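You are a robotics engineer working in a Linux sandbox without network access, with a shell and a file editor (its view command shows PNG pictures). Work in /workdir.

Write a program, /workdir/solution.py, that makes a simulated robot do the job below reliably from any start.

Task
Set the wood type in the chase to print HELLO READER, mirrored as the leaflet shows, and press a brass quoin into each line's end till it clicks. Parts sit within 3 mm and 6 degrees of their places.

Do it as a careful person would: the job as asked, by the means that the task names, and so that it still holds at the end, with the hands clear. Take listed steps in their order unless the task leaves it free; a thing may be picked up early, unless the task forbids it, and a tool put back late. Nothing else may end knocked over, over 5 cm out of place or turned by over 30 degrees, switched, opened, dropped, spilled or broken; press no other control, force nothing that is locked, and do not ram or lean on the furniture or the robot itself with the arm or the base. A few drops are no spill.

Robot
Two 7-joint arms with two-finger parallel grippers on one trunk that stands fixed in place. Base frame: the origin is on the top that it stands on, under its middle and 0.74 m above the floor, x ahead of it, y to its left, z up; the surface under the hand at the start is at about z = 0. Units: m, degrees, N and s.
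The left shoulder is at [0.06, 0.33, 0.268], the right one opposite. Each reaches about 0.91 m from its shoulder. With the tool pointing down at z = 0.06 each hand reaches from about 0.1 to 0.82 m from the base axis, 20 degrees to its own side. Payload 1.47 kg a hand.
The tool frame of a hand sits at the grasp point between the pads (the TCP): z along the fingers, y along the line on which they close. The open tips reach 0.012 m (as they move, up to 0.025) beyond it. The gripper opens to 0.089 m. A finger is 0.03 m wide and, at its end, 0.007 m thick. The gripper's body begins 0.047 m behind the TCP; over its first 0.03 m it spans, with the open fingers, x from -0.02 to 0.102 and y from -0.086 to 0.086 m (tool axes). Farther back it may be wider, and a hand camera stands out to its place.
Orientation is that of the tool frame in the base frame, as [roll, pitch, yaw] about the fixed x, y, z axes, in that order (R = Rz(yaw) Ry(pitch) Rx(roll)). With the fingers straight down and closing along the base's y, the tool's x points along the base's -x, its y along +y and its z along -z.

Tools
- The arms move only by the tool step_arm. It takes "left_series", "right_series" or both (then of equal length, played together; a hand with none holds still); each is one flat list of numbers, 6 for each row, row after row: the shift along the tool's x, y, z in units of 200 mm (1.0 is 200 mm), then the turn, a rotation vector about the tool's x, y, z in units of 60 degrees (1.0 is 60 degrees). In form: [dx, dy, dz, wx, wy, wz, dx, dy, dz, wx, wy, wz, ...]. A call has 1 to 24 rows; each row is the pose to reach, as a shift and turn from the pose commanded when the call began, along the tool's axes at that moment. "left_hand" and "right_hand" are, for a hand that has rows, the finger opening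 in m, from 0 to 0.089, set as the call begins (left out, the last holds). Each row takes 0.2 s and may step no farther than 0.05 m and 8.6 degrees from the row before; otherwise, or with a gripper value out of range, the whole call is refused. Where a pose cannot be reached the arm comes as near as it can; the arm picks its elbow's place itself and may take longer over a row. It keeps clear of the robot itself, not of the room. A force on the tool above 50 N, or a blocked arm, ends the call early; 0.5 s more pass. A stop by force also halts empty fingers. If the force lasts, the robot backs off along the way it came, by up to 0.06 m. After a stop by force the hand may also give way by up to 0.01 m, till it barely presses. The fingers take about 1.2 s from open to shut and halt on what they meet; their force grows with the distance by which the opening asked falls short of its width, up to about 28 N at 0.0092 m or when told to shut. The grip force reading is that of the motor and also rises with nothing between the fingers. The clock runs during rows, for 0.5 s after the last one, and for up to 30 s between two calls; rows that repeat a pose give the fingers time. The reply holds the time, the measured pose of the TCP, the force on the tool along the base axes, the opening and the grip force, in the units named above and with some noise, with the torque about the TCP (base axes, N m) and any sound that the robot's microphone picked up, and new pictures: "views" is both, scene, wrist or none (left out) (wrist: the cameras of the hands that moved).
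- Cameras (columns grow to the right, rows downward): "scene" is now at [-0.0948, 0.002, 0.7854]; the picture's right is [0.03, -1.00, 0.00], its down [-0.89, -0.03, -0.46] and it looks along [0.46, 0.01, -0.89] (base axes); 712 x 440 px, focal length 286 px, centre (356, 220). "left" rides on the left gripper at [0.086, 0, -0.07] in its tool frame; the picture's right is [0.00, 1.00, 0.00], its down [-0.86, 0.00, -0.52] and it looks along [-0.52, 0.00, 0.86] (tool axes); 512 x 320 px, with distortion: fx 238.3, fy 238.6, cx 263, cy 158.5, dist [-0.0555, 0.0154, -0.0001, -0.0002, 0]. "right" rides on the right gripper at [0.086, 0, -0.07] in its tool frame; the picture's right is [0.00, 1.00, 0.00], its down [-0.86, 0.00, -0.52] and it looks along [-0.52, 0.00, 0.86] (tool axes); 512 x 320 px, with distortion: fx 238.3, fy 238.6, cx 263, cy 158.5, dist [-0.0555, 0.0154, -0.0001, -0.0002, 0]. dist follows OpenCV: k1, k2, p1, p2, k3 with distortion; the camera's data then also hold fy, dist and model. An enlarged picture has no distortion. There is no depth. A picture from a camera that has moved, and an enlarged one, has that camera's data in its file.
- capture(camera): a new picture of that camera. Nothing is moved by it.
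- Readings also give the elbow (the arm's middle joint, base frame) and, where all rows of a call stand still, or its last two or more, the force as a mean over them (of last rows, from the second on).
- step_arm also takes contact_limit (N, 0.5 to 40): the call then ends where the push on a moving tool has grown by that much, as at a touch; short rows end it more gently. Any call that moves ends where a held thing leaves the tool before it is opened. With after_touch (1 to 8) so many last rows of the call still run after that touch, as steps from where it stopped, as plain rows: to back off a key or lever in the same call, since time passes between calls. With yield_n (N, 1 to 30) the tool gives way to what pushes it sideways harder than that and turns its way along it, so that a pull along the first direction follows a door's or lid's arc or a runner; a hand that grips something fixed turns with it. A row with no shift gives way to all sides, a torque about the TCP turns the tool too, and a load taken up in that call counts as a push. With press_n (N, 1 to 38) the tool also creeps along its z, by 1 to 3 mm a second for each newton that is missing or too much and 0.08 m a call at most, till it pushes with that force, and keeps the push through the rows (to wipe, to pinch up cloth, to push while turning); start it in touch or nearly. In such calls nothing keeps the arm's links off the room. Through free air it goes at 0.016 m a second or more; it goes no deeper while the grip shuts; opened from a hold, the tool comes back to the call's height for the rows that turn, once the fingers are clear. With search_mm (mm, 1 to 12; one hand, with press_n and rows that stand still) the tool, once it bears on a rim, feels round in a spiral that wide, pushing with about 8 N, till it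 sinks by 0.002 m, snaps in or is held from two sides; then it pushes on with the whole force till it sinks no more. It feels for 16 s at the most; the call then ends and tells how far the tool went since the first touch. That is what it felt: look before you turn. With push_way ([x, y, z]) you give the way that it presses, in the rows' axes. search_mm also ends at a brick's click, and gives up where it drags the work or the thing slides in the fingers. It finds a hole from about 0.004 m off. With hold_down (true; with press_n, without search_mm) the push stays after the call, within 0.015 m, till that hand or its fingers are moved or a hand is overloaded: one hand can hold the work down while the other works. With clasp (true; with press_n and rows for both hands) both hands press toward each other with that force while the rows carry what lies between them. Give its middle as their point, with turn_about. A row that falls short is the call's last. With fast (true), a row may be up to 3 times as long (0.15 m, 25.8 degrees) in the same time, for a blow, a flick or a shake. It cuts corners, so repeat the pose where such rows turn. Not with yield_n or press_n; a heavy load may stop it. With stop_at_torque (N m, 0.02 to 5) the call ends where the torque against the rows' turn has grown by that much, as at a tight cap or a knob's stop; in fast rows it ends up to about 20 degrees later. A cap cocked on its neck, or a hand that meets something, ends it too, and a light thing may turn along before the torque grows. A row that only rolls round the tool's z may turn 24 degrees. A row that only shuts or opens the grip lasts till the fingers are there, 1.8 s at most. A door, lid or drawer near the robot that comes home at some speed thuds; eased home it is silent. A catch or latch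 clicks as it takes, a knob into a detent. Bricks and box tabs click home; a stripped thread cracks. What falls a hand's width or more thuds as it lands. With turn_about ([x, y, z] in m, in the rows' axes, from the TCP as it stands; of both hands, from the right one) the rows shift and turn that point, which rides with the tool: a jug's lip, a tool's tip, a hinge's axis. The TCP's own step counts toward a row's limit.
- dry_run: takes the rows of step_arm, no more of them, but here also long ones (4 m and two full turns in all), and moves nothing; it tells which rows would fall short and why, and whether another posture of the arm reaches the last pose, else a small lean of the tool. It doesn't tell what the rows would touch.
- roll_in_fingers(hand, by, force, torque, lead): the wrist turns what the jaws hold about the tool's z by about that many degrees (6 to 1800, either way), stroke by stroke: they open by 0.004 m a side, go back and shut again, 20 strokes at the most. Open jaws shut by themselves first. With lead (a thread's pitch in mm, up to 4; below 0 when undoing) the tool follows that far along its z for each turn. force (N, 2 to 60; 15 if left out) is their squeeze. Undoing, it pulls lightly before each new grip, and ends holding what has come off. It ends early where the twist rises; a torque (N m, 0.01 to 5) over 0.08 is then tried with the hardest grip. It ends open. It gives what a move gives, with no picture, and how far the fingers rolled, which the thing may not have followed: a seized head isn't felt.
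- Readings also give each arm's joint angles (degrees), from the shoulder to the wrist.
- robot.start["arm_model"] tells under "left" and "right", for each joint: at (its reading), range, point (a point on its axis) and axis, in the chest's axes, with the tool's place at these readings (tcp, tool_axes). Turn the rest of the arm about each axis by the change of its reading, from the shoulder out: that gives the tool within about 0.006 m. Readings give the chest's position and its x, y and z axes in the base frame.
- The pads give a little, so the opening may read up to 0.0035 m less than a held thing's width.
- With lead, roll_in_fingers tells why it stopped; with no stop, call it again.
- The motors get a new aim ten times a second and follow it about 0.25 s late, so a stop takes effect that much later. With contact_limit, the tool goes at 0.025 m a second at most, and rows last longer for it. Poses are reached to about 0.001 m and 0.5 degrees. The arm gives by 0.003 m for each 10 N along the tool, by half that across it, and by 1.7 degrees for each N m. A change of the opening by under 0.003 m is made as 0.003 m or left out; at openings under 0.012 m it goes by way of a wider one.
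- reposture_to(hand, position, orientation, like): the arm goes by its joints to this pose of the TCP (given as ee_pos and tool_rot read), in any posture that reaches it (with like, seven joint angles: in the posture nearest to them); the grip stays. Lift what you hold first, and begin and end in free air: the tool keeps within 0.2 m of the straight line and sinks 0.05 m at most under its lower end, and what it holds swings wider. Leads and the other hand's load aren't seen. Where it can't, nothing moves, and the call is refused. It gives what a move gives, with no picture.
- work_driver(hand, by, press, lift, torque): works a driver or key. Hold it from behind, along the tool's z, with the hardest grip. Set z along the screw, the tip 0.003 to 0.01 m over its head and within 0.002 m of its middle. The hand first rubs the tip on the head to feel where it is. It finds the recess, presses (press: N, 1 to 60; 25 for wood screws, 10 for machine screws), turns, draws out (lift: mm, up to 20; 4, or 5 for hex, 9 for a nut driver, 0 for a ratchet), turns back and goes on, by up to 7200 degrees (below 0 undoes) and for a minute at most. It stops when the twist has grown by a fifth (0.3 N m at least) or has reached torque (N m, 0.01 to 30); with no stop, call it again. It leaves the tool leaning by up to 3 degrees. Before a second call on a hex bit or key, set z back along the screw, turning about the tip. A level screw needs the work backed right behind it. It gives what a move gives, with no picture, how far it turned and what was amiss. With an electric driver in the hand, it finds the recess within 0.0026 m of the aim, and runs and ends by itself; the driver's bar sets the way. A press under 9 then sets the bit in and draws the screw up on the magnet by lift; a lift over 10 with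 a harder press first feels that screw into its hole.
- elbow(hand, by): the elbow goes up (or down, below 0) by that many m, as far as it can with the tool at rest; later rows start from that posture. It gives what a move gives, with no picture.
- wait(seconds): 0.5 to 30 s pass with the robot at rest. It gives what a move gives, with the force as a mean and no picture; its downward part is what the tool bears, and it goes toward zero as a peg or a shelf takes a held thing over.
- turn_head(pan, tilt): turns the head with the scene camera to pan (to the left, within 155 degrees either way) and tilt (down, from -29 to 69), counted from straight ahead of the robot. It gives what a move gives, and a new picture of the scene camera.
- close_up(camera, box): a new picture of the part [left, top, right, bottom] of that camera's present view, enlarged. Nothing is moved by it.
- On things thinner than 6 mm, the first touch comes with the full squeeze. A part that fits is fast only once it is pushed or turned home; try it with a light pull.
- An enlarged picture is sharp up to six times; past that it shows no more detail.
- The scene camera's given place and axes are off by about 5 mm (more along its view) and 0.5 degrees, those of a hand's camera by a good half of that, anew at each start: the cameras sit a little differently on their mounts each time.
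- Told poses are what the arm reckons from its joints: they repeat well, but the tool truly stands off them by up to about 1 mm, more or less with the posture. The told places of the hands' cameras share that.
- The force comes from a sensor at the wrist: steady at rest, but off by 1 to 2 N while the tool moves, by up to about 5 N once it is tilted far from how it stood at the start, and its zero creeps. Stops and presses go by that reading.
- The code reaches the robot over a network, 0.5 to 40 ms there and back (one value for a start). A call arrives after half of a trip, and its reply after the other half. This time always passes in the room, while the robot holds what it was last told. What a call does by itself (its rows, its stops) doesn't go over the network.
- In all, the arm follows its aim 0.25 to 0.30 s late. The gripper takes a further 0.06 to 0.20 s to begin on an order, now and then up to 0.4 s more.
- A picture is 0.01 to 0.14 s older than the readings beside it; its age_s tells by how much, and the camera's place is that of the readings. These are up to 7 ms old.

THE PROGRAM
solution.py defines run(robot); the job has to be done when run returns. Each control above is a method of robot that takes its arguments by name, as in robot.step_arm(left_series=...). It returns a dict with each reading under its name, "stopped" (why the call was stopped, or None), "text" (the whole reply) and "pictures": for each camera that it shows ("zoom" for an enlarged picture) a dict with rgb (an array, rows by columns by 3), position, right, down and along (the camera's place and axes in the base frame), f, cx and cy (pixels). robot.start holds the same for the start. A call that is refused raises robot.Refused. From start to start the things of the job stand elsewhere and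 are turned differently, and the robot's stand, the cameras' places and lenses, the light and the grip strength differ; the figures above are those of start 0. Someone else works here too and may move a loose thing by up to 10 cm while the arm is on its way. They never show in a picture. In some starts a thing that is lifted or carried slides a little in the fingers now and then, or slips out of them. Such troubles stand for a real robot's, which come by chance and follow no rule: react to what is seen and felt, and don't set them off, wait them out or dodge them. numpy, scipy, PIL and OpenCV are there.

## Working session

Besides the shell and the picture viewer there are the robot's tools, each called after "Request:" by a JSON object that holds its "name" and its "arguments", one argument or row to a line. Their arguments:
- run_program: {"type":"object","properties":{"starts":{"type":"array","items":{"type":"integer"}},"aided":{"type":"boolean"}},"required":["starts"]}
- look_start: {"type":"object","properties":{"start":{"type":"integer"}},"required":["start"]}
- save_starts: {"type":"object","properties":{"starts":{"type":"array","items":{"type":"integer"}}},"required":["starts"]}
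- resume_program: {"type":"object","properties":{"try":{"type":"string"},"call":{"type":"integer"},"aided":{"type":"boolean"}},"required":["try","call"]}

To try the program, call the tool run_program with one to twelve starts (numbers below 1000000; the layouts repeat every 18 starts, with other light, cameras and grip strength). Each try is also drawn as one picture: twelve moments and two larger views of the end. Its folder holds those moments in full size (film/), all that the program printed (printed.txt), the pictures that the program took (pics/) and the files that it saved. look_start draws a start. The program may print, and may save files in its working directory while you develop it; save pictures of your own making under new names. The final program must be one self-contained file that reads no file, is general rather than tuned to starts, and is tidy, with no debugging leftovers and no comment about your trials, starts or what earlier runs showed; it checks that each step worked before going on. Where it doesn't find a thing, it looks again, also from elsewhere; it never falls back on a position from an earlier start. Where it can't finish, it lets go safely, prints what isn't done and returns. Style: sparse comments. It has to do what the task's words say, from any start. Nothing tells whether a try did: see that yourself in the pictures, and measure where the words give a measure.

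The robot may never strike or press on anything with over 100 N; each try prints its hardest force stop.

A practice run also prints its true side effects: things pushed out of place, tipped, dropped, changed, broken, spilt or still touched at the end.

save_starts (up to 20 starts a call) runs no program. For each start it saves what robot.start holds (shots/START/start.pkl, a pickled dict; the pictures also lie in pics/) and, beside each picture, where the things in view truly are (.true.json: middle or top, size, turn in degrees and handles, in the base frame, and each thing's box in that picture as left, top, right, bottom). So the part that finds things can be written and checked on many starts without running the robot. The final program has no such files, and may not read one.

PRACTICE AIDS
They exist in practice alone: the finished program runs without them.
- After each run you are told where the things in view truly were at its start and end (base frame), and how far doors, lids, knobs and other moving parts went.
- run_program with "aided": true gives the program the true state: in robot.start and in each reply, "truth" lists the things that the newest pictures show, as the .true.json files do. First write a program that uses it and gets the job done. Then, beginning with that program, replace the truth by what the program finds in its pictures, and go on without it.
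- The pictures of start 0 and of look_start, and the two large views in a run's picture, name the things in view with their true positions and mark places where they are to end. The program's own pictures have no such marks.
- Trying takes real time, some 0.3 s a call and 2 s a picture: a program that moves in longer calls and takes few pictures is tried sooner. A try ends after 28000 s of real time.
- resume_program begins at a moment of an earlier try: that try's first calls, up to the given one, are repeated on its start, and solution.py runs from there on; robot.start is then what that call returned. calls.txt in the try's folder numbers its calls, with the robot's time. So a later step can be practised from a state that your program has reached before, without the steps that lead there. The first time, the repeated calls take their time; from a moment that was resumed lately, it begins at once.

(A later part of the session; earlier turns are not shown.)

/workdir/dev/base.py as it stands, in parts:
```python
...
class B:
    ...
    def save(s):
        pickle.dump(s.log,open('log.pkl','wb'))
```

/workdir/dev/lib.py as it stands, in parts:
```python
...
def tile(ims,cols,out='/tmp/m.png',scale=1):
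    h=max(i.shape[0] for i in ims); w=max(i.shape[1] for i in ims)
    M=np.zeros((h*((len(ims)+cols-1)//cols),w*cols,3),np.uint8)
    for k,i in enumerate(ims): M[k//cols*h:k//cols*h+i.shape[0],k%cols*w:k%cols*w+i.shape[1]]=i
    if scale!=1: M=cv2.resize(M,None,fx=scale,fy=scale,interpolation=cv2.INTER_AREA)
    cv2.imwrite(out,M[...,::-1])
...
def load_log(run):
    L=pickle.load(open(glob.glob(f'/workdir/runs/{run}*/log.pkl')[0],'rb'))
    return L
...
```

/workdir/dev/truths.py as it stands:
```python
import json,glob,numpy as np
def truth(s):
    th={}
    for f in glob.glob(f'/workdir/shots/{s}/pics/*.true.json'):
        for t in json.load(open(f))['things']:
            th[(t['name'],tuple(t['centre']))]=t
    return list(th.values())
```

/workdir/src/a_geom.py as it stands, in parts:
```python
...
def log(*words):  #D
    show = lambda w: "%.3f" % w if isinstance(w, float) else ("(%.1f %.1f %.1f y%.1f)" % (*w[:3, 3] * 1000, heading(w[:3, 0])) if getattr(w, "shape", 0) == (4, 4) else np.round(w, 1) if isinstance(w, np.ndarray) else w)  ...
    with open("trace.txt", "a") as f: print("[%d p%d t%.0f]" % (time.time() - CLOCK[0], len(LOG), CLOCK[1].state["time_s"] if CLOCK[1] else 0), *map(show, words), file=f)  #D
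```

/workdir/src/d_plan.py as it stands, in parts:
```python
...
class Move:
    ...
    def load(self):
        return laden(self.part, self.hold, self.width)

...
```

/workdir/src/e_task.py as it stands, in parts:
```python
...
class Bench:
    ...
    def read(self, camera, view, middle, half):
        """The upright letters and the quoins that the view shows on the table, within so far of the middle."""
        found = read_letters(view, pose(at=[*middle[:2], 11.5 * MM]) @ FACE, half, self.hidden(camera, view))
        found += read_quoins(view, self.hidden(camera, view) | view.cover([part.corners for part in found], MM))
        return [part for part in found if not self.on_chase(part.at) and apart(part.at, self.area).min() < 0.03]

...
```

```bash
cd /workdir; python - <<'E'
import pickle
L=pickle.load(open('runs/015_start112/log.pkl','rb'))
V=[e for e in L if 'view' in e]
def show(i):
    t=V[i-1]['truth']
    if not t: print(i,None); return
    print(i,[(x['name'][7:],[round(v*1000) for v in x['centre']],x.get('yaw'),x['tilt']) for x in t if 'letter e' in x['name'] or 'letter a' in x['name'] ])
for i in (146,149,161,200,212,214,216,218,220,221,223,235,260): show(i)
from PIL import Image
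import numpy as np
ims=[Image.fromarray(V[i-1]['view']['rgb']).resize((512,320)) for i in (161,163,165,167,200,212,220,221,223)]
W=Image.new('RGB',(512*3,960))
for k,im in enumerate(ims): W.paste(im,(k%3*512,k//3*320))
W.save('/tmp/e.png')
E
```

```text
146 [('e block', [344, -7, 20], -90.0, 0), ('e block', [451, 139, 12], -51.0, 0), ('a block', [460, -200, 12], 137.0, 0), ('e block', [467, -35, 12], -168.0, 0)]
149 [('e block', [344, -7, 20], -90.0, 0), ('e block', [451, 139, 12], -51.0, 0), ('a block', [460, -200, 12], 137.0, 0), ('e block', [344, 32, 43], -56.0, 0)]
161 [('e block', [344, -7, 20], -90.0, 0), ('e block', [451, 139, 12], -51.0, 0), ('a block', [460, -200, 12], 137.0, 0), ('e block', [344, 32, 43], -56.0, 0)]
200 [('e block', [344, -7, 20], -90.0, 0), ('e block', [451, 139, 12], -51.0, 0), ('a block', [460, -200, 12], 137.0, 0), ('e block', [344, 32, 43], -56.0, 0)]
212 [('e block', [344, -7, 20], -90.0, 0), ('e block', [289, -23, 50], -90.0, 1), ('a block', [460, -200, 12], 137.0, 0), ('e block', [291, -6, 24], -179.0, 82)]
214 [('e block', [344, -7, 20], -90.0, 0), ('e block', [289, -25, 49], -90.0, 1), ('a block', [460, -200, 12], 137.0, 0), ('e block', [290, -5, 24], 178.0, 82)]
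216 [('e block', [344, -7, 20], -90.0, 0), ('e block', [290, -24, 50], -90.0, 0), ('a block', [460, -200, 12], 137.0, 0), ('e block', [290, -6, 24], 176.0, 79)]
218 [('e block', [344, -7, 20], -90.0, 0), ('e block', [290, -24, 50], -90.0, 0), ('a block', [460, -200, 12], 137.0, 0), ('e block', [290, -5, 24], -180.0, 79)]
220 [('e block', [344, -7, 20], -90.0, 0), ('e block', [289, -25, 50], -90.0, 0), ('a block', [460, -200, 12], 137.0, 0), ('e block', [290, -3, 24], -180.0, 77)]
221 [('e block', [344, -7, 20], -90.0, 0), ('e block', [292, -25, 20], -90.0, 0), ('a block', [460, -200, 12], 137.0, 0), ('e block', [292, 8, 23], 165.0, 57)]
223 [('e block', [344, -7, 20], -90.0, 0), ('e block', [292, -25, 20], -90.0, 0), ('a block', [232, 34, 12], -83.0, 180), ('e block', [293, 5, 19], -6.0, 90)]
235 [('e block', [344, -7, 20], -90.0, 0), ('e block', [292, -25, 20], -90.0, 0), ('a block', [232, 34, 12], -83.0, 180), ('e block', [437, 21, 12], 92.0, 0)]
260 [('e block', [344, -7, 20], -90.0, 0), ('e block', [292, -25, 20], -90.0, 0), ('a block', [473, -237, 12], -159.0, 0), ('e block', [437, 21, 12], 92.0, 0)]
```

View /tmp/e.png

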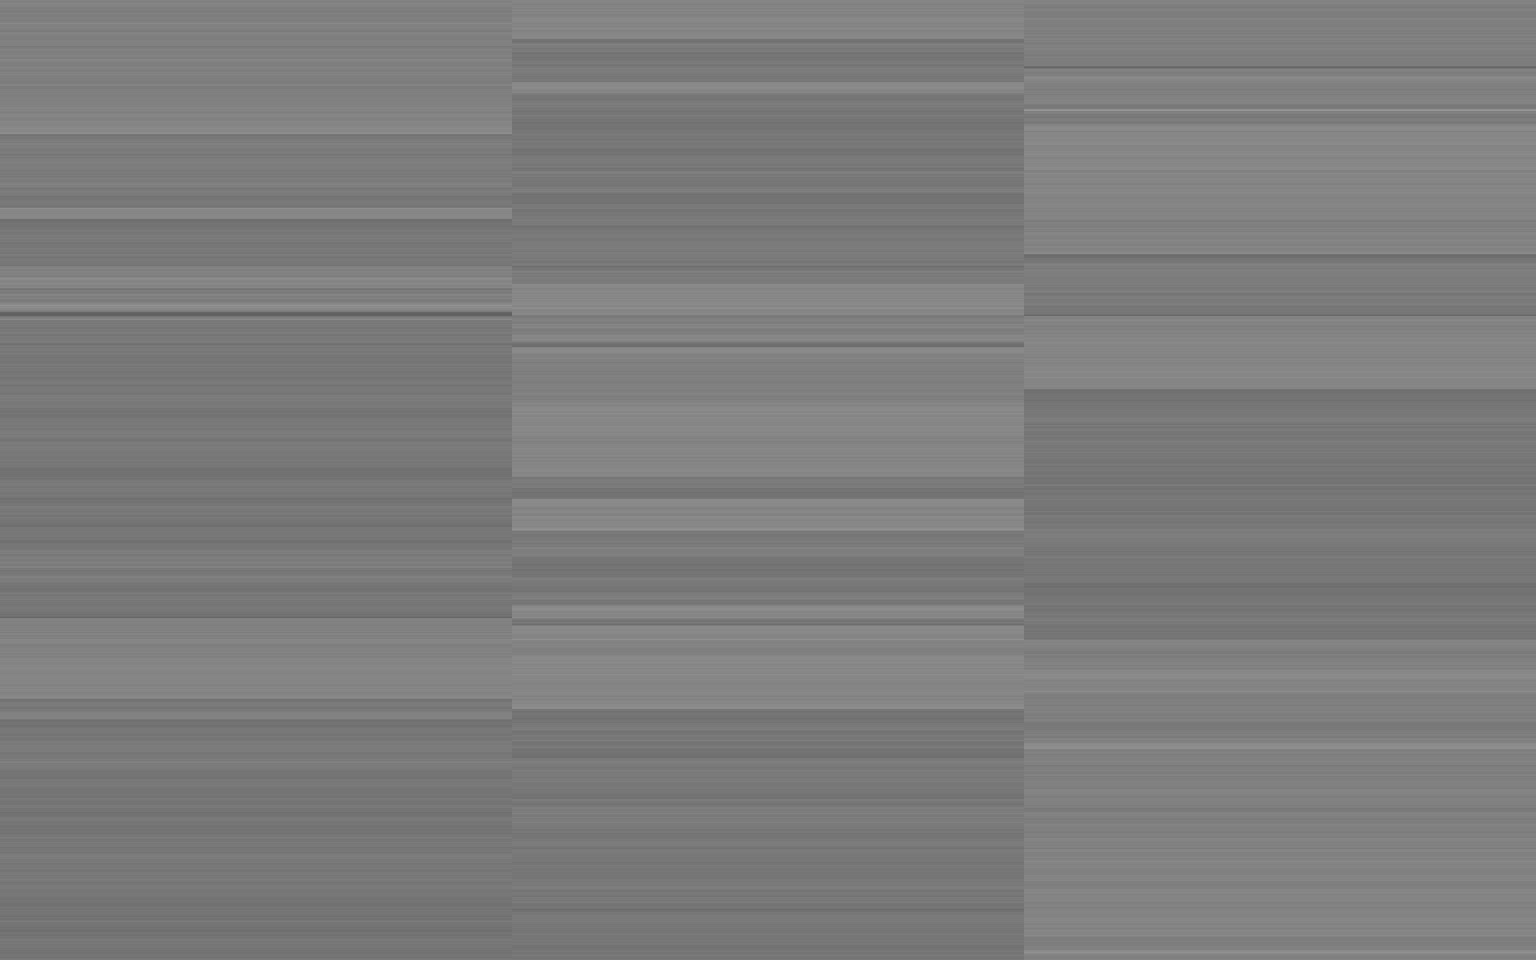

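```bash
cd /workdir; cat dev/lib.py; grep -n -A8 "def keep" src/a_geom.py
```

```text
import glob,pickle,time,sys,json
for f in sorted(glob.glob('/workdir/src/[a-y]_*.py')): exec(compile(open(f).read(),f,'exec'))
sys.path.insert(0,'/workdir/dev')
from truths import truth
np.set_printoptions(precision=2,suppress=True,linewidth=200)
I4=np.eye(4)
def mount_of(d): return pose(turn(np.array(d[3:])/1000),np.array(d[:3])/1000)
M0=dict(left=mount_of([1.36,1.57,0.22,-5.47,-3.41,2.01]),right=mount_of([1.03,-1.31,-2.41,-2.67,-2.26,-6.46]))
def draw(im,view,outline,T,col=(255,0,0)):
    k=outline.facing(apply(inv(T),view.eye))
    for p in view.project(apply(T,outline.points[k])):
        if view.inside(p): im[int(round(p[1])),int(round(p[0]))]=col
def label(im,view,P,txt,col=(0,255,0)):
    p=view.project(P); cv2.putText(im,txt,(int(p[0])+8,int(p[1])-8),0,0.4,col,1,cv2.LINE_AA)
def tile(ims,cols,out='/tmp/m.png',scale=1):
    h=max(i.shape[0] for i in ims); w=max(i.shape[1] for i in ims)
    M=np.zeros((h*((len(ims)+cols-1)//cols),w*cols,3),np.uint8)
    for k,i in enumerate(ims): M[k//cols*h:k//cols*h+i.shape[0],k%cols*w:k%cols*w+i.shape[1]]=i
    if scale!=1: M=cv2.resize(M,None,fx=scale,fy=scale,interpolation=cv2.INTER_AREA)
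    cv2.imwrite(out,M[...,::-1])
def load_pic(path):
    j=json.load(open(path.replace('.png','.json'))); j['rgb']=cv2.imread(path)[...,::-1].copy(); return j
def load_log(run):
    L=pickle.load(open(glob.glob(f'/workdir/runs/{run}*/log.pkl')[0],'rb'))
    return L
def view_of(l,mount=None):
    pic=dict(l['view'],rgb=cv2.imdecode(l['view']['rgb'],1)); return View(pic,l['mount'] if mount is None else mount,l['tint'])
def fingers_of(l,o):
    y=o/2/MM; pieces=(((-15,y,-14),(15,y+7,24.5)),((-8,y,-25),(8,y+14,17)),((-9,y,-60),(9,y+30,-20)))
    return [apply(l['tool'],corners(*p)*[1,s,1]*MM) for p in pieces for s in (-1,1)]
125:def keep(**item):  #D
126-    item["view"] = dict(item["view"], rgb=cv2.imencode(".png", item["view"]["rgb"])[1]) if "view" in item else None  #D
127-    LOG.append(item)  #D
128-def log(*words):  #D
129-    show = lambda w: "%.3f" % w if isinstance(w, float) else ("(%.1f %.1f %.1f y%.1f)" % (*w[:3, 3] * 1000, heading(w[:3, 0])) if getattr(w, "shape", 0) == (4, 4) else np.round(w, 1) if isinstance(w, np.ndarray) else w)  #D
130-    with open("trace.txt", "a") as f: print("[%d p%d t%.0f]" % (time.time() - CLOCK[0], len(LOG), CLOCK[1].state["time_s"] if CLOCK[1] else 0), *map(show, words), file=f)  #D
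```

```bash
cd /workdir; sed -n 1,330p src/b_vision.py
```

```text
# ---------------------------------------------------------------- the things

LINES = ("HELLO", "READER")
QUOIN = "quoin"
LENGTH = 30 * MM
RELIEF = 1.5 * MM
WIDTH = {kind: width * MM for kind, width in dict(
    H=26.1, E=21.1, L=19.5, O=24.45, R=23.6, A=27.2, D=25.3, F=20.3, B=22.8, P=22.2, quoin=16).items()}

# The mirrored letters as seen from above, in 0.1 mm; "|" begins a counter.
GLYPHS = {
    "H": """-110 119 -5 119 -5 70 -19 68 -19 27 19 27 19 68 5 70 5 119 110 119 110 70 97 68 97 -68 110 -70
            110 -119 5 -119 5 -70 19 -68 19 -19 -19 -19 -19 -68 -5 -70 -5 -119 -110 -119 -110 -70 -97 -68
            -97 68 -110 70""",
    "E": """-85 119 85 119 85 70 73 68 73 -68 85 -70 85 -119 -85 -119 -85 -19 -28 -19 -28 -68 3 -68 3 -15
            -19 -15 -19 21 3 21 3 68 -28 68 -28 27 -85 27""",
    "L": """-28 119 77 119 77 70 65 68 65 -68 77 -70 77 -119 -77 -119 -77 -42 -28 -42 -28 -68 -6 -68 -6 68
            -28 70""",
    "O": """0 119 58 104 90 68 102 12 102 -12 90 -68 58 -104 0 -119 -58 -104 -90 -68 -102 -12 -102 12 -90 68
            -58 104 | 0 68 13 63 20 45 20 -45 13 -63 0 -68 -13 -63 -20 -45 -20 45 -13 63""",
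    "R": """97 119 97 70 84 68 84 -68 97 -70 97 -119 -3 -119 -3 -70 13 -68 13 -20 -8 -21 -16 -34 -16 -119
            -97 -119 -97 -70 -86 -68 -83 -30 -75 -18 -62 -7 -75 7 -84 26 -86 64 -78 91 -62 108 -30 119
            | 13 69 13 20 -8 20 -15 29 -15 58 -7 68""",
    "A": """-54 119 54 119 103 -69 116 -70 116 -119 15 -119 15 -70 30 -68 26 -45 -9 -45 -15 -68 0 -70 0 -119
            -116 -119 -116 -70 -103 -69 | 7 49 19 -11 -5 -11""",
    "D": """106 119 106 70 93 68 93 -68 106 -70 106 -119 -20 -119 -62 -104 -79 -88 -95 -60 -104 -20 -104 20
            -95 62 -80 88 -62 104 -20 119 | 16 68 16 -68 -4 -68 -15 -62 -20 -48 -20 48 -15 62 -4 68""",
    "F": """-81 119 81 119 81 70 68 68 68 -68 81 -70 81 -119 -44 -119 -44 -70 -8 -68 -8 -17 -48 -17 -48 18
            -8 18 -8 68 -33 68 -33 40 -81 40""",
    "B": """93 119 93 70 80 68 80 -68 93 -70 93 -119 -30 -119 -62 -108 -83 -91 -92 -68 -92 -40 -85 -21 -72 -9
            -48 1 -67 13 -83 33 -88 55 -84 86 -65 109 -35 119 | 10 68 10 20 -8 21 -17 35 -17 53 -8 67
            | 10 -17 10 -68 -8 -67 -20 -50 -20 -32 -7 -17""",
    "P": """90 119 90 70 77 68 77 -68 90 -70 90 -119 -19 -119 -19 -70 5 -68 5 -22 -38 -21 -72 -6 -82 6 -89 27
            -89 66 -81 91 -65 109 -30 119 | 5 68 5 18 -7 21 -15 36 -14 56 -6 67""",
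}

# The chase's frame lies on the table: x to the right along the lines, y away from its label.
RIM, BED = 18 * MM, 8 * MM
CHASE = np.array([[-94.3, -66], [94.5, 62]]) * MM
SLOTS = np.array([[[-64.2, 10.5], [64.2, 41.5]], [[-79.85, -41.5], [79.85, -10.5]]]) * MM
PLATES = np.array([[[-61.7, 13], [-49.7, 39]], [[-77.35, -39], [-65.35, -13]]]) * MM
LABEL = np.array([[-52, -59], [52, -48]]) * MM

# The leaflet's frame lies at the middle of its foot. Its page leans back and bears three dark drawings.
PAGE = pose(about("x", 58.5), [0, 0, 2 * MM])
SHEET = np.array([[-213, 0], [213, 0], [213, 303], [-213, 303]]) * MM
DRAWINGS = np.array([[[-189, 231], [-113, 221], [-120, 175], [-195, 186]],
                     [[-78, 113], [34, 100], [23, 29], [-89, 43]],
                     [[71, 102], [183, 102], [183, 28], [71, 28]]]) * MM
LEAFLET_DEPTH = 193 * MM


def rectangle(span, z):
    (x0, y0), (x1, y1) = span
    return np.array([[x0, y0, z], [x1, y0, z], [x1, y1, z], [x0, y1, z]])


def sides(ring):
    return list(zip(ring, np.roll(ring, -1, 0)))


class Outline:
    """Points along a thing's edges, each with its edge's direction and the normals of its two faces."""

    def __init__(self, edges, spacing):
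        rows = []
        for a, b, *normals in edges:
            count = max(1, round(np.linalg.norm(b - a) / spacing))
            rows += [[a + (b - a) * (i + 0.5) / count, unit(b - a), *(normals or (UP, UP))] for i in range(count)]
        rows = np.array(rows)
        self.points, self.tangents, self.normals = rows[:, 0], rows[:, 1], rows[:, 2:]

    def facing(self, eye):
        return (np.einsum("nki,ni->nk", self.normals, unit(eye - self.points)) > 0.08).any(1)


class Shape:
    """A letter block or a quoin: a prism along y, with its origin in the middle and z toward its face."""

    def __init__(self, kind):
        x = WIDTH[kind] / 2 / MM
        right = [(6, -10), (x, -4), (x, 9.7)] if kind == QUOIN else [(x, -11.5), (x, 10)]
        profile = np.array(right + [(-x, z) for x, z in right[::-1]]) * MM
        near, far = (np.insert(profile, 1, y, axis=1) for y in (-LENGTH / 2, LENGTH / 2))
        along = np.array([0.0, 1.0, 0.0])
        faces = [unit(np.cross(b - a, along)) * -1 for a, b in sides(near)]
        edges = [(near[i], far[i], faces[i - 1], faces[i]) for i in range(len(near))]
        for ring, normal in ((near, -along), (far, along)):
            edges += [(a, b, face, normal) for (a, b), face in zip(sides(ring), faces)]
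        self.corners = np.vstack([near, far])
        self.outline = Outline(edges, 1.5 * MM)
        self.half = np.array([x * MM, LENGTH / 2, -profile[0, 1]])
        self.bulk = np.vstack([self.corners, UP * self.half])

    def resting(self, rot, xy, level=0.0):
        return pose(rot, [*xy[:2], level - (self.bulk @ rot[2]).min()])


SHAPES = {kind: Shape(kind) for kind in WIDTH}
HALF_TURN = pose(about("z", 180))
FACE = pose(at=[0, 0, 11.5 * MM - RELIEF / 2])
CHASE_OUTLINE = Outline(sum((sides(rectangle(span, RIM)) for span in (CHASE, *SLOTS)), [])
                        + sum((sides(rectangle(span, BED + 0.5 * MM)) for span in PLATES), []), 4 * MM)
LEAFLET_OUTLINE = Outline(sum((sides(apply(PAGE, np.insert(ring, 2, 0, axis=1))) for ring in (SHEET, *DRAWINGS)), []),
                          20 * MM)
LEAFLET = np.vstack([apply(PAGE, np.insert(SHEET, 2, 0, axis=1)), rectangle([SHEET[0], [SHEET[1, 0], LEAFLET_DEPTH]], 0)])


class Part:
    """A letter block or a quoin; grain is that of the picture in which it was seen."""

    def __init__(self, kind, T, score=0.0, grain=np.inf):
        self.kind, self.T, self.score, self.grain = kind, T, score, grain
        self.shape = SHAPES[kind]

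    @property
    def at(self):
        return self.T[:3, 3]

    @property
    def upright(self):
        return self.T[2, 2] > 0.995

    @property
    def flat(self):
        return np.abs(self.T[2, :3]).max() > 0.995

    @property
    def corners(self):
        return apply(self.T, self.shape.corners)

    @property
    def face(self):
        return apply(self.T, self.shape.corners[self.shape.corners[:, 2] > 0])

    @property
    def symmetric(self):
        return self.kind in ("O", QUOIN)


# ---------------------------------------------------------------- pictures

COMPASS = np.array([about("z", angle)[:2, 0] for angle in range(0, 360, 15)])


def blurred(image, sigma):
    return cv2.GaussianBlur(image, (0, 0), sigma) if sigma > 0.3 else image


def disc(radius):
    return cv2.getStructuringElement(cv2.MORPH_ELLIPSE, (2 * max(1, round(radius)) + 1,) * 2)


def sample(image, pixels):
    return map_coordinates(image, pixels.T[::-1], output=float, order=1, mode="nearest")


def camera_pose(picture):
    axes = np.array([picture[name] for name in ("right", "down", "along")]).T
    return pose(Rotation.from_matrix(axes).as_matrix(), picture["position"])


class View:
    """A picture; mount is how the camera truly sits against its told place, tint its colour cast."""

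    def __init__(self, picture, mount, tint=None):
        self.told = camera_pose(picture)
        self.camera = self.told @ mount
        self.f, self.centre = picture["f"], np.array([picture["cx"], picture["cy"]]) - 0.5
        self.rgb = picture["rgb"].astype(np.float32)
        self.size = np.array(self.rgb.shape[1::-1])
        red, _, blue = cv2.split(blurred(self.rgb, 0.8))
        warmth = (red - blue) / (red + blue + 24)
        self.tint = float(np.median(warmth)) if tint is None else tint
        self.warmth = warmth - self.tint
        self.wood = self.rgb @ np.float32([1 - self.tint, 1, -0.6 * (1 + self.tint)])

    @property
    def eye(self):
        return self.camera[:3, 3]

    def glow(self):
        """Warmth over that of the surroundings, by which wood and brass stand out in any light."""
        scale = self.grain(self.cast(self.size / 2, 0.01)) / (4 * MM)
        small = cv2.resize(self.warmth, None, fx=scale, fy=scale, interpolation=cv2.INTER_AREA)
        return self.warmth - cv2.resize(percentile_filter(small, 25, size=21), tuple(self.size))

    def project(self, points, camera=None):
        local = apply(inv(self.camera if camera is None else camera), points)
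        return local[..., :2] / np.maximum(local[..., 2:], 0.01) * self.f + self.centre

    def cast(self, pixels, z):
        """Where the pixels' rays meet the height z."""
        flat = (np.asarray(pixels, float) - self.centre) / self.f
        rays = np.insert(flat, 2, 1, axis=-1) @ self.camera[:3, :3].T
        return self.eye + rays * (z - self.eye[2]) / np.minimum(rays[..., 2:], -0.2)

    def inside(self, pixels, border=0):
        return ((pixels >= border) & (pixels <= self.size - 1 - border)).all(-1)

    def grain(self, point):
        """Metres to a pixel at that point."""
        return max(apply(inv(self.camera), point)[2], 0.05) / self.f

    def plan(self, image, frame, half, pitch):
        """The image seen square to the frame's xy plane; pixel (0, 0) lies at -half."""
        lens = np.array([[self.f, 0, self.centre[0]], [0, self.f, self.centre[1]], [0, 0, 1]])
        plane = (inv(self.camera) @ frame)[:3, [0, 1, 3]] @ [[pitch, 0, -half], [0, pitch, -half], [0, 0, 1]]
        return cv2.warpPerspective(blurred(image, 0.5 * pitch / self.grain(frame[:3, 3])), lens @ plane,
                                   (round(2 * half / pitch) + 1,) * 2, flags=cv2.WARP_INVERSE_MAP | cv2.INTER_LINEAR)

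    def cover(self, solids, grow=0.0):
        """A mask of the pixels on any of these convex point sets."""
        mask = np.zeros(self.rgb.shape[:2], np.uint8)
        for points in solids:
            if (apply(inv(self.camera), points)[:, 2] > 0.02).any():
                hull = cv2.convexHull(np.clip(self.project(points), -9999, 9999).round().astype(np.int32))
                cv2.fillConvexPoly(mask, hull, 1)
                cv2.polylines(mask, [hull], True, 1, 1 + min(round(2 * grow / self.grain(points.mean(0))), 80))
        return mask > 0


def moved(T, spread, x):
    """T moved in its own axes; x counts in units of spread, whose zeros stay fixed."""
    twist = np.array(spread, float)
    twist[twist > 0] *= x
    return T @ pose(turn(twist[3:]), twist[:3])


def newton_step(misses, x, weight=1.0):
    """A least-squares step that also holds x near zero."""
    miss = misses(x)
    J = np.array([(misses(x + d) - miss) / 0.005 for d in np.eye(len(x)) * 0.005])
    return np.linalg.solve(J * weight @ J.T + np.eye(len(x)), J * weight @ miss + x)


def freedom(shift, degrees):
    return np.r_[np.multiply(shift, MM), np.radians(degrees)]


ON_TABLE = freedom((10, 10, 0), (0, 0, 5))
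MOUNT = freedom((3, 3, 4), (0.4, 0.4, 0.4))


def flat_freedom(T, lift=0):
    """Lets a thing slide and turn on its support, whichever of its faces is down."""
    vertical = np.abs(T[2, :3]) > 0.7
    return freedom(np.where(vertical, lift, 10), vertical * 20)


# ---------------------------------------------------------------- finding edges

def edge_steps(view, outline, T, reach, hidden):
    """The strongest colour step within reach (m) of each visible point of the outline."""
    points = apply(T, outline.points)
    pixels = view.project(points)
    reach = max(reach / view.grain(T[:3, 3]), 2.0)
    seen = outline.facing(apply(inv(T), view.eye)) & view.inside(pixels, 3)
    if hidden is not None:
        seen &= sample(hidden.view(np.uint8), pixels) == 0
    index = np.flatnonzero(seen)
    if len(index) < 6:
        return index[:0], np.zeros((0, 2)), np.zeros((0, 2)), np.zeros(0)
    pixels = pixels[index]
    tangents = unit(view.project(points[index] + outline.tangents[index] @ T[:3, :3].T * MM) - pixels)
    normals = tangents[:, ::-1] * [-1, 1]
    offsets = np.linspace(-reach - 1, reach + 1, int(4 * reach) + 5)
    image = blurred(np.sqrt(view.rgb + 8), max(0.7, reach / 12))
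    profile = 0
    for aside in (-2, -1, 0, 1, 2):
        grid = (pixels + aside * tangents)[:, None] + offsets[:, None] * normals[:, None]
        profile = profile + cv2.remap(image, grid.astype(np.float32), None, cv2.INTER_LINEAR,
                                      borderMode=cv2.BORDER_REPLICATE) / 5
    slope = np.linalg.norm(np.gradient(profile, offsets, axis=1), axis=2)
    peaks = (slope[:, 1:-1] >= slope[:, :-2]) & (slope[:, 1:-1] > slope[:, 2:])
    best = 1 + (slope[:, 1:-1] * peaks * np.exp(-(offsets[1:-1] / reach) ** 2)).argmax(1)
    before, top, after = (slope[np.arange(len(best)), best + k] for k in (-1, 0, 1))
    shift = np.clip(0.5 * (before - after) / np.minimum(before - 2 * top + after, -1e-6), -1, 1)
    found = pixels + (offsets[best] + shift * (offsets[1] - offsets[0]))[:, None] * normals
    return index, found, normals, np.clip((top * peaks.any(1) - 0.05) / 0.1, 0, 1)


def fit_edges(shots, outline, T, spread, reaches):
    """Fits a pose to the edges in these views, searching so many mm round them; also gives the share found."""
    x = np.zeros(np.count_nonzero(spread))

    def misses(x):
        points = apply(moved(T, spread, x), outline.points)
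        return np.concatenate([((view.project(points[index]) - found) * normals).sum(1) / slack
                               for view, slack, index, found, normals, _ in steps])

    for reach in np.multiply(reaches, MM):
        steps = [(view, max(0.3 * reach / view.grain(T[:3, 3]), 0.6),
                  *edge_steps(view, outline, moved(T, spread, x), reach, hidden)) for view, hidden in shots]
        trust = np.concatenate([step[-1] for step in steps])
        if trust.sum() < 6:
            return T, 0.0
        for _ in range(5):
            x = x - newton_step(misses, x, trust / (1 + misses(x) ** 2))
    return moved(T, spread, x), float(np.mean(trust * np.exp(-(misses(x) / 1.5) ** 2)))


def fit_outline(view, outline, T, spread, reaches, hidden=None):
    return fit_edges([(view, hidden)], outline, T, spread, reaches)


def fit_chase(view, guess, hidden):
    """The chase's pose in a close view, searched for up to some 15 mm round the guess."""
    fits = []
    for x, y in itertools.product((0, -9, 9), repeat=2):
        T, _ = fit_outline(view, CHASE_OUTLINE, shifted(guess, [x * MM, y * MM, 0]), freedom((10, 10, 10), (0, 0, 3)),
                           (8, 6, 4, 2.5), hidden)
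        fits.append(fit_outline(view, CHASE_OUTLINE, T, freedom((10, 10, 10), (2, 2, 3)), (2.5, 1.5, 1, 0.7), hidden))
    return max(fits, key=lambda fit: fit[1])


def solve_mount(sightings, chase, mount_spread, chase_spread):
    """The camera's mount and the chase's pose that best agree with where the views show the chase."""
    marks = CHASE_OUTLINE.points[::8]

    def misses(x):
        mount, T = moved(np.eye(4), mount_spread, x[:6]), moved(chase, chase_spread, x[6:])
        rows = []
        for view, seen in sightings:
            pixels = view.project(apply(seen, marks))
            miss = (view.project(apply(T, marks), view.told @ mount) - pixels)[view.inside(pixels)]
            rows.append(miss.ravel() * view.grain(seen[:3, 3]) / MM)
        return np.concatenate(rows)
```

```bash
cd /workdir; sed -n 330,612p src/b_vision.py
```

```text
        return np.concatenate(rows)

    x = np.zeros(6 + np.count_nonzero(chase_spread))
    for _ in range(4):
        x = x - newton_step(misses, x, 0.1)
    return moved(np.eye(4), mount_spread, x[:6]), moved(chase, chase_spread, x[6:]), np.sqrt(np.mean(misses(x) ** 2))


def chase_guesses(view):
    """The likeliest poses of the chase, best first."""
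    pitch, half = 3 * MM, 0.6
    frame = pose(at=[0.35, 0, RIM])

    def contrast(light, warmth):
        layers = np.dstack([light, 4 * warmth]).astype(np.float32)
        return np.clip(layers - blurred(layers, 4), -0.4, 0.4)

    drawing = np.zeros((81, 81, 2), np.float32)
    for span, value in ((CHASE, (-0.35, -0.08)), *((slot, (-0.45, -0.08)) for slot in SLOTS),
                        *((plate, (0.2, 0.3)) for plate in PLATES), (LABEL, (0.25, 0))):
        cv2.fillConvexPoly(drawing, ((rectangle(span, 0)[:, :2] / pitch + 40) * 16).astype(np.int32), value, shift=4)
    drawing = contrast(*cv2.split(blurred(drawing, 0.8)))
    light = np.log(view.rgb.mean(2) + 10)
    seen = view.plan(np.ones_like(light), frame, half, pitch) > 0.99
    plan = contrast(view.plan(light, frame, half, pitch), view.plan(view.warmth, frame, half, pitch))
    plan = np.where(cv2.erode(seen.view(np.uint8), disc(8))[..., None], plan, np.float32(0.1))
    angles = range(0, 360, 5)
    scores = np.array([cv2.matchTemplate(plan, cv2.warpAffine(drawing, cv2.getRotationMatrix2D((40, 40), -angle, 1), (81, 81)),
                                         cv2.TM_CCORR_NORMED) for angle in angles])
    for _ in range(4):
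        i, row, column = np.unravel_index(scores.argmax(), scores.shape)
        yield pose(about("z", angles[i]), [*(frame[:2, 3] + (np.array([column, row]) + 40) * pitch - half), 0])
        scores[:, max(row - 8, 0):row + 9, max(column - 8, 0):column + 9] = 0


def find_leaflet(views, chase):
    """Searches behind the chase for the pale page; gives its pose and the share of its edges that show."""
    grid = np.stack(np.meshgrid(np.arange(-0.3, 0.3, 0.006), np.arange(0.08, 0.36, 0.005), [0.0]), -1).reshape(-1, 3)
    paper = np.cross(PAGE[:3, 2], LEAFLET_OUTLINE.tangents) * 6 * MM
    lights = [blurred(np.log(view.rgb.mean(2) + 10), 0.8) for view in views]
    fits = []
    for angle in np.arange(-16, 16.1, 2):
        turned, score = pose(about("z", angle)), 0
        for view, light in zip(views, lights):
            pale, dark = (cv2.remap(light, view.project(apply(chase, apply(turned, points) + grid[:, None])).astype(np.float32),
                                    None, cv2.INTER_LINEAR, borderValue=np.nan)
                          for points in (LEAFLET_OUTLINE.points + paper, LEAFLET_OUTLINE.points - paper))
            score = score + np.nansum(np.tanh((pale - dark) / 0.3), axis=1)
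        fits.append((chase @ shifted(turned, grid[score.argmax()]), score.max() / len(paper)))
    return max(fits, key=lambda fit: fit[1])


def find_clutter(view, known):
    """Footprints (centre, size, angle) and heights of the boxes and trays on the table."""
    pitch, half = 3 * MM, 0.75
    frame = pose(at=[0.35, 0, 0.01])
    warmth = view.plan(view.warmth * ~view.cover(known, 8 * MM), frame, half, pitch)
    closed = cv2.morphologyEx((warmth > 0.22).view(np.uint8), cv2.MORPH_CLOSE, disc(3))
    bulky = cv2.morphologyEx(closed, cv2.MORPH_OPEN, disc(7))
    thin = cv2.morphologyEx(warmth, cv2.MORPH_TOPHAT, disc(6)) > 0.1
    boxes = []
    for mask, height in ((bulky, 0.19), (thin.view(np.uint8), 0.028)):
        for contour in cv2.findContours(mask, cv2.RETR_EXTERNAL, cv2.CHAIN_APPROX_SIMPLE)[0]:
            centre, size, angle = cv2.minAreaRect(contour)
            if 0.06 < max(size) * pitch < 0.35 and min(size) * pitch > 0.04:
                at = frame[:2, 3] + np.array(centre) * pitch - half
                boxes.append((pose(about("z", angle), [*at, 0]), np.array([*np.array(size) * pitch / 2, height])))
    return boxes


# ---------------------------------------------------------------- finding parts

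@functools.cache
def face_picture(letter, blur):
    """Wood (1) and ink (0) at 0.2 mm to a pixel, with the block's middle at pixel 120; blur is in mm."""
    picture = np.ones((241, 241), np.float32)
    for value, ring in zip((0, 1, 1), GLYPHS[letter].split("|")):
        cv2.fillPoly(picture, [np.array(ring.split(), np.int32).reshape(-1, 2) + 240], value, shift=1)
    return blurred(picture, blur / 0.2)


def on_face(letter, xy):
    return (np.abs(xy) <= SHAPES[letter].half[:2] - 0.7 * MM).all(-1)


def normalised(values):
    return unit(values - values.mean())


@functools.cache
def stencils():
    """Every letter at every 15 degrees, on a patch of 21 by 21 pixels of 2 mm."""
    grid = (np.indices((21, 21))[::-1].reshape(2, -1).T - 10) * 2 * MM
    names = list(itertools.product(GLYPHS, range(0, 360, 15)))
    masks, patterns = np.zeros((2, len(grid), len(names)), np.float32)
    for i, (letter, angle) in enumerate(names):
        xy = grid @ about("z", angle)[:2, :2]
        mask = on_face(letter, xy)
        masks[mask, i] = 1
        patterns[mask, i] = normalised(sample(face_picture(letter, 1.3), xy[mask] / (0.2 * MM) + 120))
    return names, masks, patterns


def fit_face(view, letter, T, spread, blur):
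    """Fits a block's pose to the look of its face, blurred by so many mm; the score is their correlation."""
    grain = view.grain(T[:3, 3])
    ticks = np.arange(-15, 15.01, 1.5 * blur) * MM
    xy = np.stack(np.meshgrid(ticks, ticks), -1).reshape(-1, 2)
    sight = unit(apply(inv(T @ FACE), view.eye))
    smear = sight[:2] / max(sight[2], 0.4) * RELIEF / 2
    xy = xy[on_face(letter, xy)]
    points = apply(FACE, np.insert(xy, 2, 0, axis=1))
    picture = face_picture(letter, round(float(np.hypot(blur, 0.7 * grain / MM)), 1))
    wanted = normalised(np.minimum(*(sample(picture, (xy + side * smear) / (0.2 * MM) + 120) for side in (-1, 1))))
    low = np.clip(view.project(T[:3, 3]) - 0.035 / grain, 0, view.size - 2).astype(int)
    high = low + int(0.07 / grain) + 2
    image = blurred(view.wood[low[1]:high[1], low[0]:high[0]], blur * MM / grain)

    def misses(x):
        return 30 * (normalised(sample(image, view.project(apply(moved(T, spread, x), points)) - low)) - wanted)

    x = np.zeros(np.count_nonzero(spread))
    for _ in range(8):
        step = newton_step(misses, x)
        x = x - step
        if np.abs(step).max() < 0.01:
            break
    return Part(letter, moved(T, spread, x), 1 - np.sum(misses(x) ** 2) / 1800, grain)


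def read_letters(view, frame, half, hidden, letters=GLYPHS, spread=freedom((5, 5, 0), (0, 0, 15))):
    """The blocks whose faces lie in or near the frame's xy plane."""
    pitch = 2 * MM
    names, masks, patterns = stencils()
    plan, shown = (view.plan(image, frame, half + 10 * pitch, pitch) for image in (view.wood, np.float32(~hidden)))
    mean, square = cv2.blur(plan, (13, 13)), cv2.blur(plan ** 2, (13, 13))
    likely = (square > 1.04 * mean ** 2) & (cv2.erode(shown, disc(6)) > 0.9)
    cells = np.argwhere(likely[10:-10, 10:-10])
    windows = np.lib.stride_tricks.sliding_window_view(plan, (21, 21))
    scores = np.zeros((len(cells), len(names)), np.float32)
    for first in range(0, len(cells), 4000):
        patches = windows[tuple(cells[first:first + 4000].T)].reshape(-1, 441)
        variance = patches ** 2 @ masks - (patches @ masks) ** 2 / masks.sum(0)
        scores[first:first + 4000] = patches @ patterns / np.sqrt(np.maximum(variance, 1))
    scores *= [letter in letters for letter, _ in names]
    best, parts = scores.max(1, initial=0), []
    for _ in range(60):
        if best.max(initial=0) < 0.72:
            break
        distance = np.linalg.norm(cells - cells[best.argmax()], axis=1) * pitch
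        near = np.flatnonzero(distance < 4 * MM)
        ranking, tried, fits = scores[near].max(0), [], []
        for i in np.argsort(-ranking)[:8]:
            letter, angle = names[i]
            if ranking[i] > ranking.max() - 0.12 and not any(letter == a and abs(wrap(angle - b)) < 40 for a, b in tried):
                tried.append(names[i])
                xy = cells[near[scores[near, i].argmax()]][::-1] * pitch - half
                fits.append(fit_face(view, letter, frame @ pose(about("z", angle), [*xy, 0]) @ inv(FACE), spread, 1.0))
        fits = [fit_face(view, fit.kind, fit.T, spread, 0.45) for fit in fits if fit.score > 0.86]
        part = max(fits, key=lambda fit: fit.score, default=None)
        found = part is not None and part.score > 0.885 and view.inside(view.project(part.face), -1).all()
        if found:
            parts.append(part)
        best[distance < (17 * MM if found else 7 * MM)] = 0
    return parts


def find_patches(view, hidden, glow):
    """The mask and the hull of each patch of wood or brass that could be a part."""
    grain = view.grain(view.cast(view.size / 2, 0.01))
    darkest = view.rgb.min(2)
    glint = (darkest > 190) & (cv2.morphologyEx(darkest, cv2.MORPH_TOPHAT, np.ones((int(0.025 / grain),) * 2)) > 50)
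    warm = (((view.glow > glow) | glint) & ~hidden).view(np.uint8)
    warm = cv2.morphologyEx(cv2.morphologyEx(warm, cv2.MORPH_CLOSE, disc(0.7 * MM / grain)), cv2.MORPH_OPEN, disc(1))
    count, labels, stats, centres = cv2.connectedComponentsWithStats(warm)
    for i in range(1, count):
        if 150 < stats[i, cv2.CC_STAT_AREA] * (view.grain(view.cast(centres[i], 0.01)) / MM) ** 2 < 1800:
            mask = labels == i
            if np.percentile(view.glow[mask], 80) > 1.5 * glow:
                yield mask, cv2.convexHull(np.argwhere(mask)[:, ::-1].astype(np.int32))[:, 0]


def extents(pixels):
    """How far the pixels reach in each direction of the compass."""
    return (pixels @ COMPASS.T).max(-2)


def centre_of(hull):
    return 2 * extents(hull) @ COMPASS / len(COMPASS)


def fit_quoin(view, hull):
    """Fits a quoin on the table to a patch's hull and then to the edges."""
    shape, fits = SHAPES[QUOIN], []
    for rest in (about("y", 90), np.eye(3), about("x", 90), about("y", 180)):
        tries = []
        for angle in range(0, 180, 6):
            T = shape.resting(about("z", angle) @ rest, [0, 0])
            T[:3, 3] = view.cast(centre_of(hull), T[2, 3])
            pixels = view.project(apply(T, shape.corners))
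            tries.append((np.std(extents(hull - centre_of(hull)) - extents(pixels - centre_of(pixels))), T))
        T = min(tries, key=lambda pair: pair[0])[1]
        fits += [fit_outline(view, shape.outline, guess, flat_freedom(guess), (3, 2, 1.2, 0.8))
                 for guess in (T, nudged(T, np.r_[0, 0, 0, UP * np.pi]))]
    misses = np.array([extents(hull) - extents(view.project(apply(T, shape.corners))) for T, _ in fits])
    misses = np.minimum(np.abs(misses - np.median(misses, axis=1, keepdims=True)), 8).mean(1)
    T, share = fits[np.argmax([share for _, share in fits] - 0.09 * misses)]
    return Part(QUOIN, T, share, view.grain(T[:3, 3]))


def read_quoins(view, hidden):
    parts = []
    for mask, hull in find_patches(view, hidden, 0.22):
        red, green, blue = view.rgb[mask].mean(0)
        if green - blue > 0.4 * (red - blue) and view.inside(hull, 2).all():
            parts.append(fit_quoin(view, hull))
    return [part for part in parts if part.score > 0.4]


class Silhouette:
    """A patch's hull in one view; whole marks the directions in which nothing cuts it short."""

    def __init__(self, view, hull, hidden):
        self.view, self.hidden = view, hidden
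        self.extents, self.ray = extents(hull), unit(view.cast(centre_of(hull), 0) - view.eye)
        cut = cv2.dilate(hidden.view(np.uint8), disc(3), borderValue=1)
        self.whole = sample(cut, hull[(hull @ COMPASS.T).argmax(0)]) == 0

    def misses(self, points):
        """By how many mm the hull reaches beyond these corners, in each direction."""
        beyond = (self.extents - extents(self.view.project(points))) * self.view.grain(points.reshape(-1, 3)[0]) / MM
        return np.where(self.whole, beyond, np.maximum(beyond, 0))


def meeting_point(silhouettes):
    across = [np.eye(3) - np.outer(seen.ray, seen.ray) for seen in silhouettes]
    return np.linalg.solve(sum(across), sum(square @ seen.view.eye for square, seen in zip(across, silhouettes)))


def face_evidence(kind, T, silhouettes):
    """Speaks for a pose whose face shows the letter, and against one whose face should show it and does not."""
    face = T @ FACE
    views = [seen.view for seen in silhouettes if unit(seen.view.eye - face[:3, 3]) @ T[:3, 2] > 0.35]
    if kind == QUOIN or not views:
        return 0.0
    return 2 * (max(fit_face(view, kind, T, freedom((1, 1, 0), (0, 0, 2)), 1.0).score for view in views) - 0.7)


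def fit_tumbled(kind, silhouettes):
    """Fits a part that may lie any way to its silhouettes, then to its edges and its face."""
    shape, free = SHAPES[kind], freedom((8, 8, 8), (25, 25, 25))

    def misses(points):
        return np.concatenate([seen.misses(points) for seen in silhouettes], axis=-1)

    def misfit(points):
        return np.log1p(misses(points) ** 2).mean(-1)

    def settled(T):
        def placed(x):
            return misses(apply(moved(T, free, x), shape.corners))

        x = np.zeros(6)
        for _ in range(7):
            x = x - newton_step(placed, x, 1 / (1 + placed(x) ** 2 / 4))
        return moved(T, free, x)

    attitudes = Rotation.random(1500, random_state=0).as_matrix()
    points = shape.corners @ attitudes.transpose(0, 2, 1) + meeting_point(silhouettes)
    for size in (6, 4, 3, 2, 1):
        shifts = np.vstack([np.eye(3), -np.eye(3), np.zeros(3)]) * size * MM
        points += shifts[np.argmin([misfit(points + shift) for shift in shifts], axis=0)][:, None]
    poses = [settled(pose(attitudes[i], points[i, 0] - attitudes[i] @ shape.corners[0])) for i in misfit(points).argsort()[:16]]
    best = min(poses, key=lambda T: misfit(apply(T, shape.corners)))
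    fits = []
    for rot in Rotation.create_group("O").as_matrix():
        T, share = fit_edges([(seen.view, seen.hidden) for seen in silhouettes], shape.outline, settled(best @ pose(rot)),
                             freedom((3, 3, 3), (8, 8, 8)), (3, 2, 1.5))
        fits.append((share - 0.2 * misfit(apply(T, shape.corners)) + face_evidence(kind, T, silhouettes), T))
    score, T = max(fits, key=lambda fit: fit[0])
    return Part(kind, T, score, 0.3 * MM)
```

```bash
cd /workdir/dev; python - <<'E'
exec(open('lib.py').read())
L=load_log('015_start112')
V=[e for e in L]
ims=[cv2.resize(cv2.imdecode(L[i-1]['view']['rgb'],1),(512,320)) for i in (160,162,164,166,200,212,220,221,223)]
tile(ims,3,'/tmp/e.png')
E
```

```text
Traceback (most recent call last):
  File "<stdin>", line 4, in <module>
TypeError: 'NoneType' object is not subscriptable
```

View /tmp/e.png

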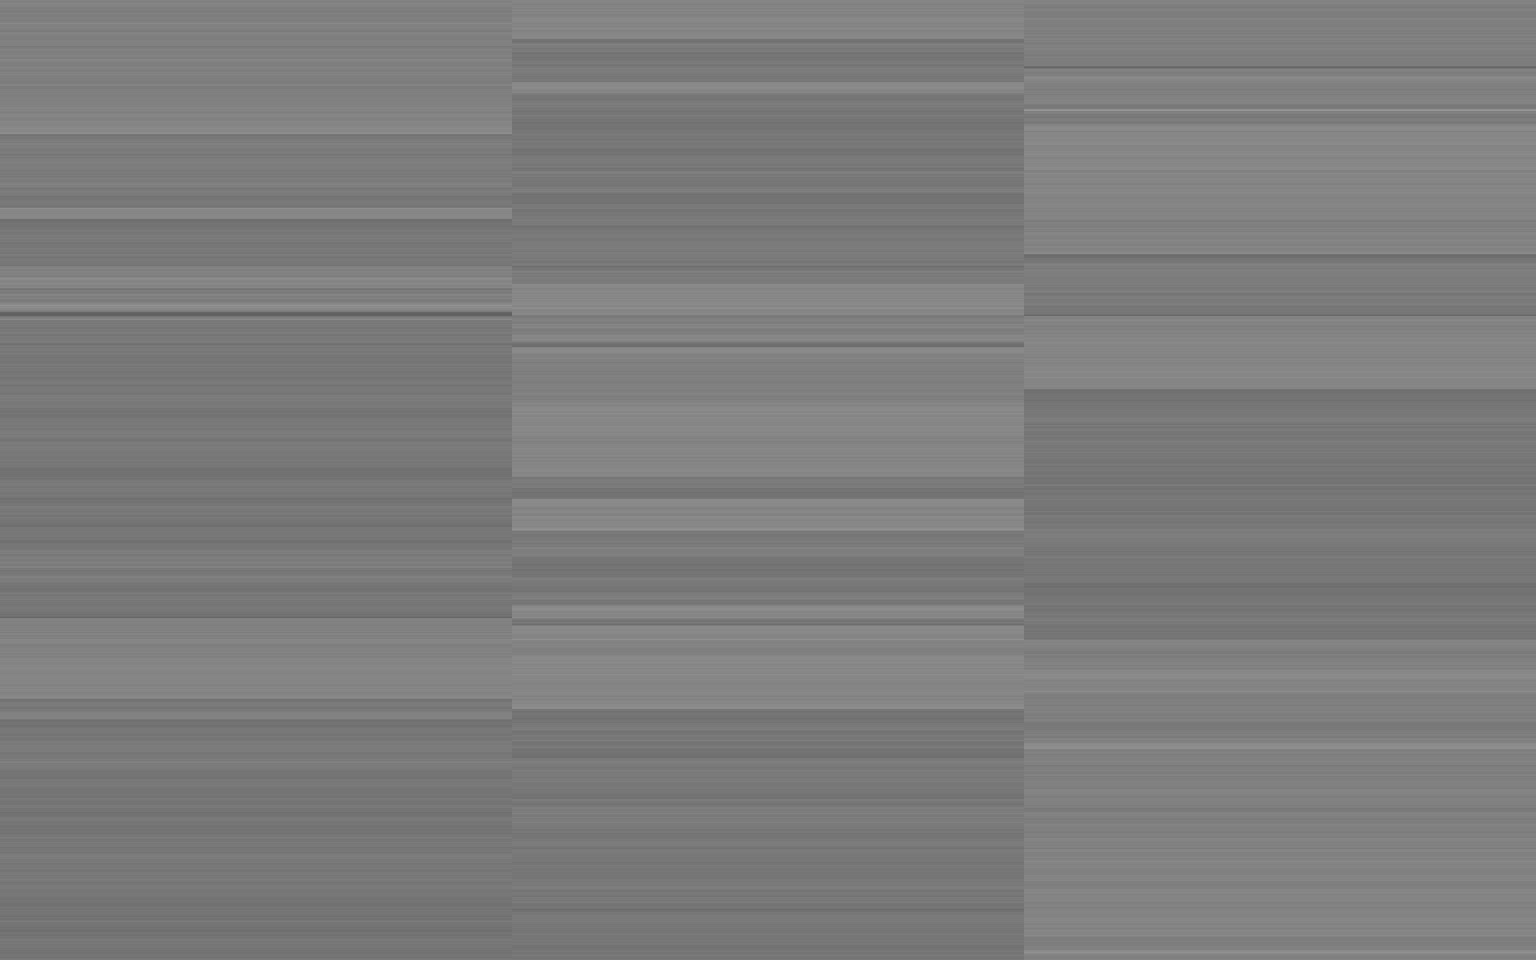

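```bash
cd /workdir/dev; python - <<'E'
exec(open('lib.py').read())
L=load_log('015_start112')
ims=[cv2.resize(cv2.imdecode(L[i-1]['view']['rgb'],1),(512,320)) for i in (161,163,165,167,200,212,220,221,223)]
tile(ims,3,'/tmp/e2.png')
for i in range(195,212):
    t=L[i-1].get('truth')
    if t: print(i,[([round(v*1000) for v in x['centre']],x.get('yaw'),x['tilt']) for x in t if 'letter e' in x['name']])
E
```

```text
195 [([344, -7, 20], -90.0, 0), ([451, 139, 12], -51.0, 0), ([344, 32, 43], -56.0, 0)]
196 [([344, -7, 20], -90.0, 0), ([451, 139, 12], -51.0, 0), ([344, 32, 43], -56.0, 0)]
197 [([344, -7, 20], -90.0, 0), ([451, 139, 12], -51.0, 0), ([344, 32, 43], -56.0, 0)]
198 [([344, -7, 20], -90.0, 0), ([451, 139, 12], -51.0, 0), ([344, 32, 43], -56.0, 0)]
199 [([344, -7, 20], -90.0, 0), ([451, 139, 12], -51.0, 0), ([344, 32, 43], -56.0, 0)]
200 [([344, -7, 20], -90.0, 0), ([451, 139, 12], -51.0, 0), ([344, 32, 43], -56.0, 0)]
201 [([344, -7, 20], -90.0, 0), ([451, 139, 12], -51.0, 0), ([344, 32, 43], -56.0, 0)]
203 [([344, -7, 20], -90.0, 0), ([451, 139, 12], -51.0, 0), ([344, 32, 43], -56.0, 0)]
205 [([344, -7, 20], -90.0, 0), ([451, 139, 12], -51.0, 0), ([344, 32, 43], -56.0, 0)]
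207 [([344, -7, 20], -90.0, 0), ([451, 139, 12], -51.0, 0), ([344, 32, 43], -56.0, 0)]
209 [([344, -7, 20], -90.0, 0), ([451, 139, 12], -51.0, 0), ([344, 32, 43], -56.0, 0)]
210 [([344, -7, 20], -90.0, 0), ([451, 139, 12], -51.0, 0), ([344, 32, 43], -56.0, 0)]
211 [([344, -7, 20], -90.0, 0), ([451, 139, 12], -51.0, 0), ([344, 32, 43], -56.0, 0)]
```

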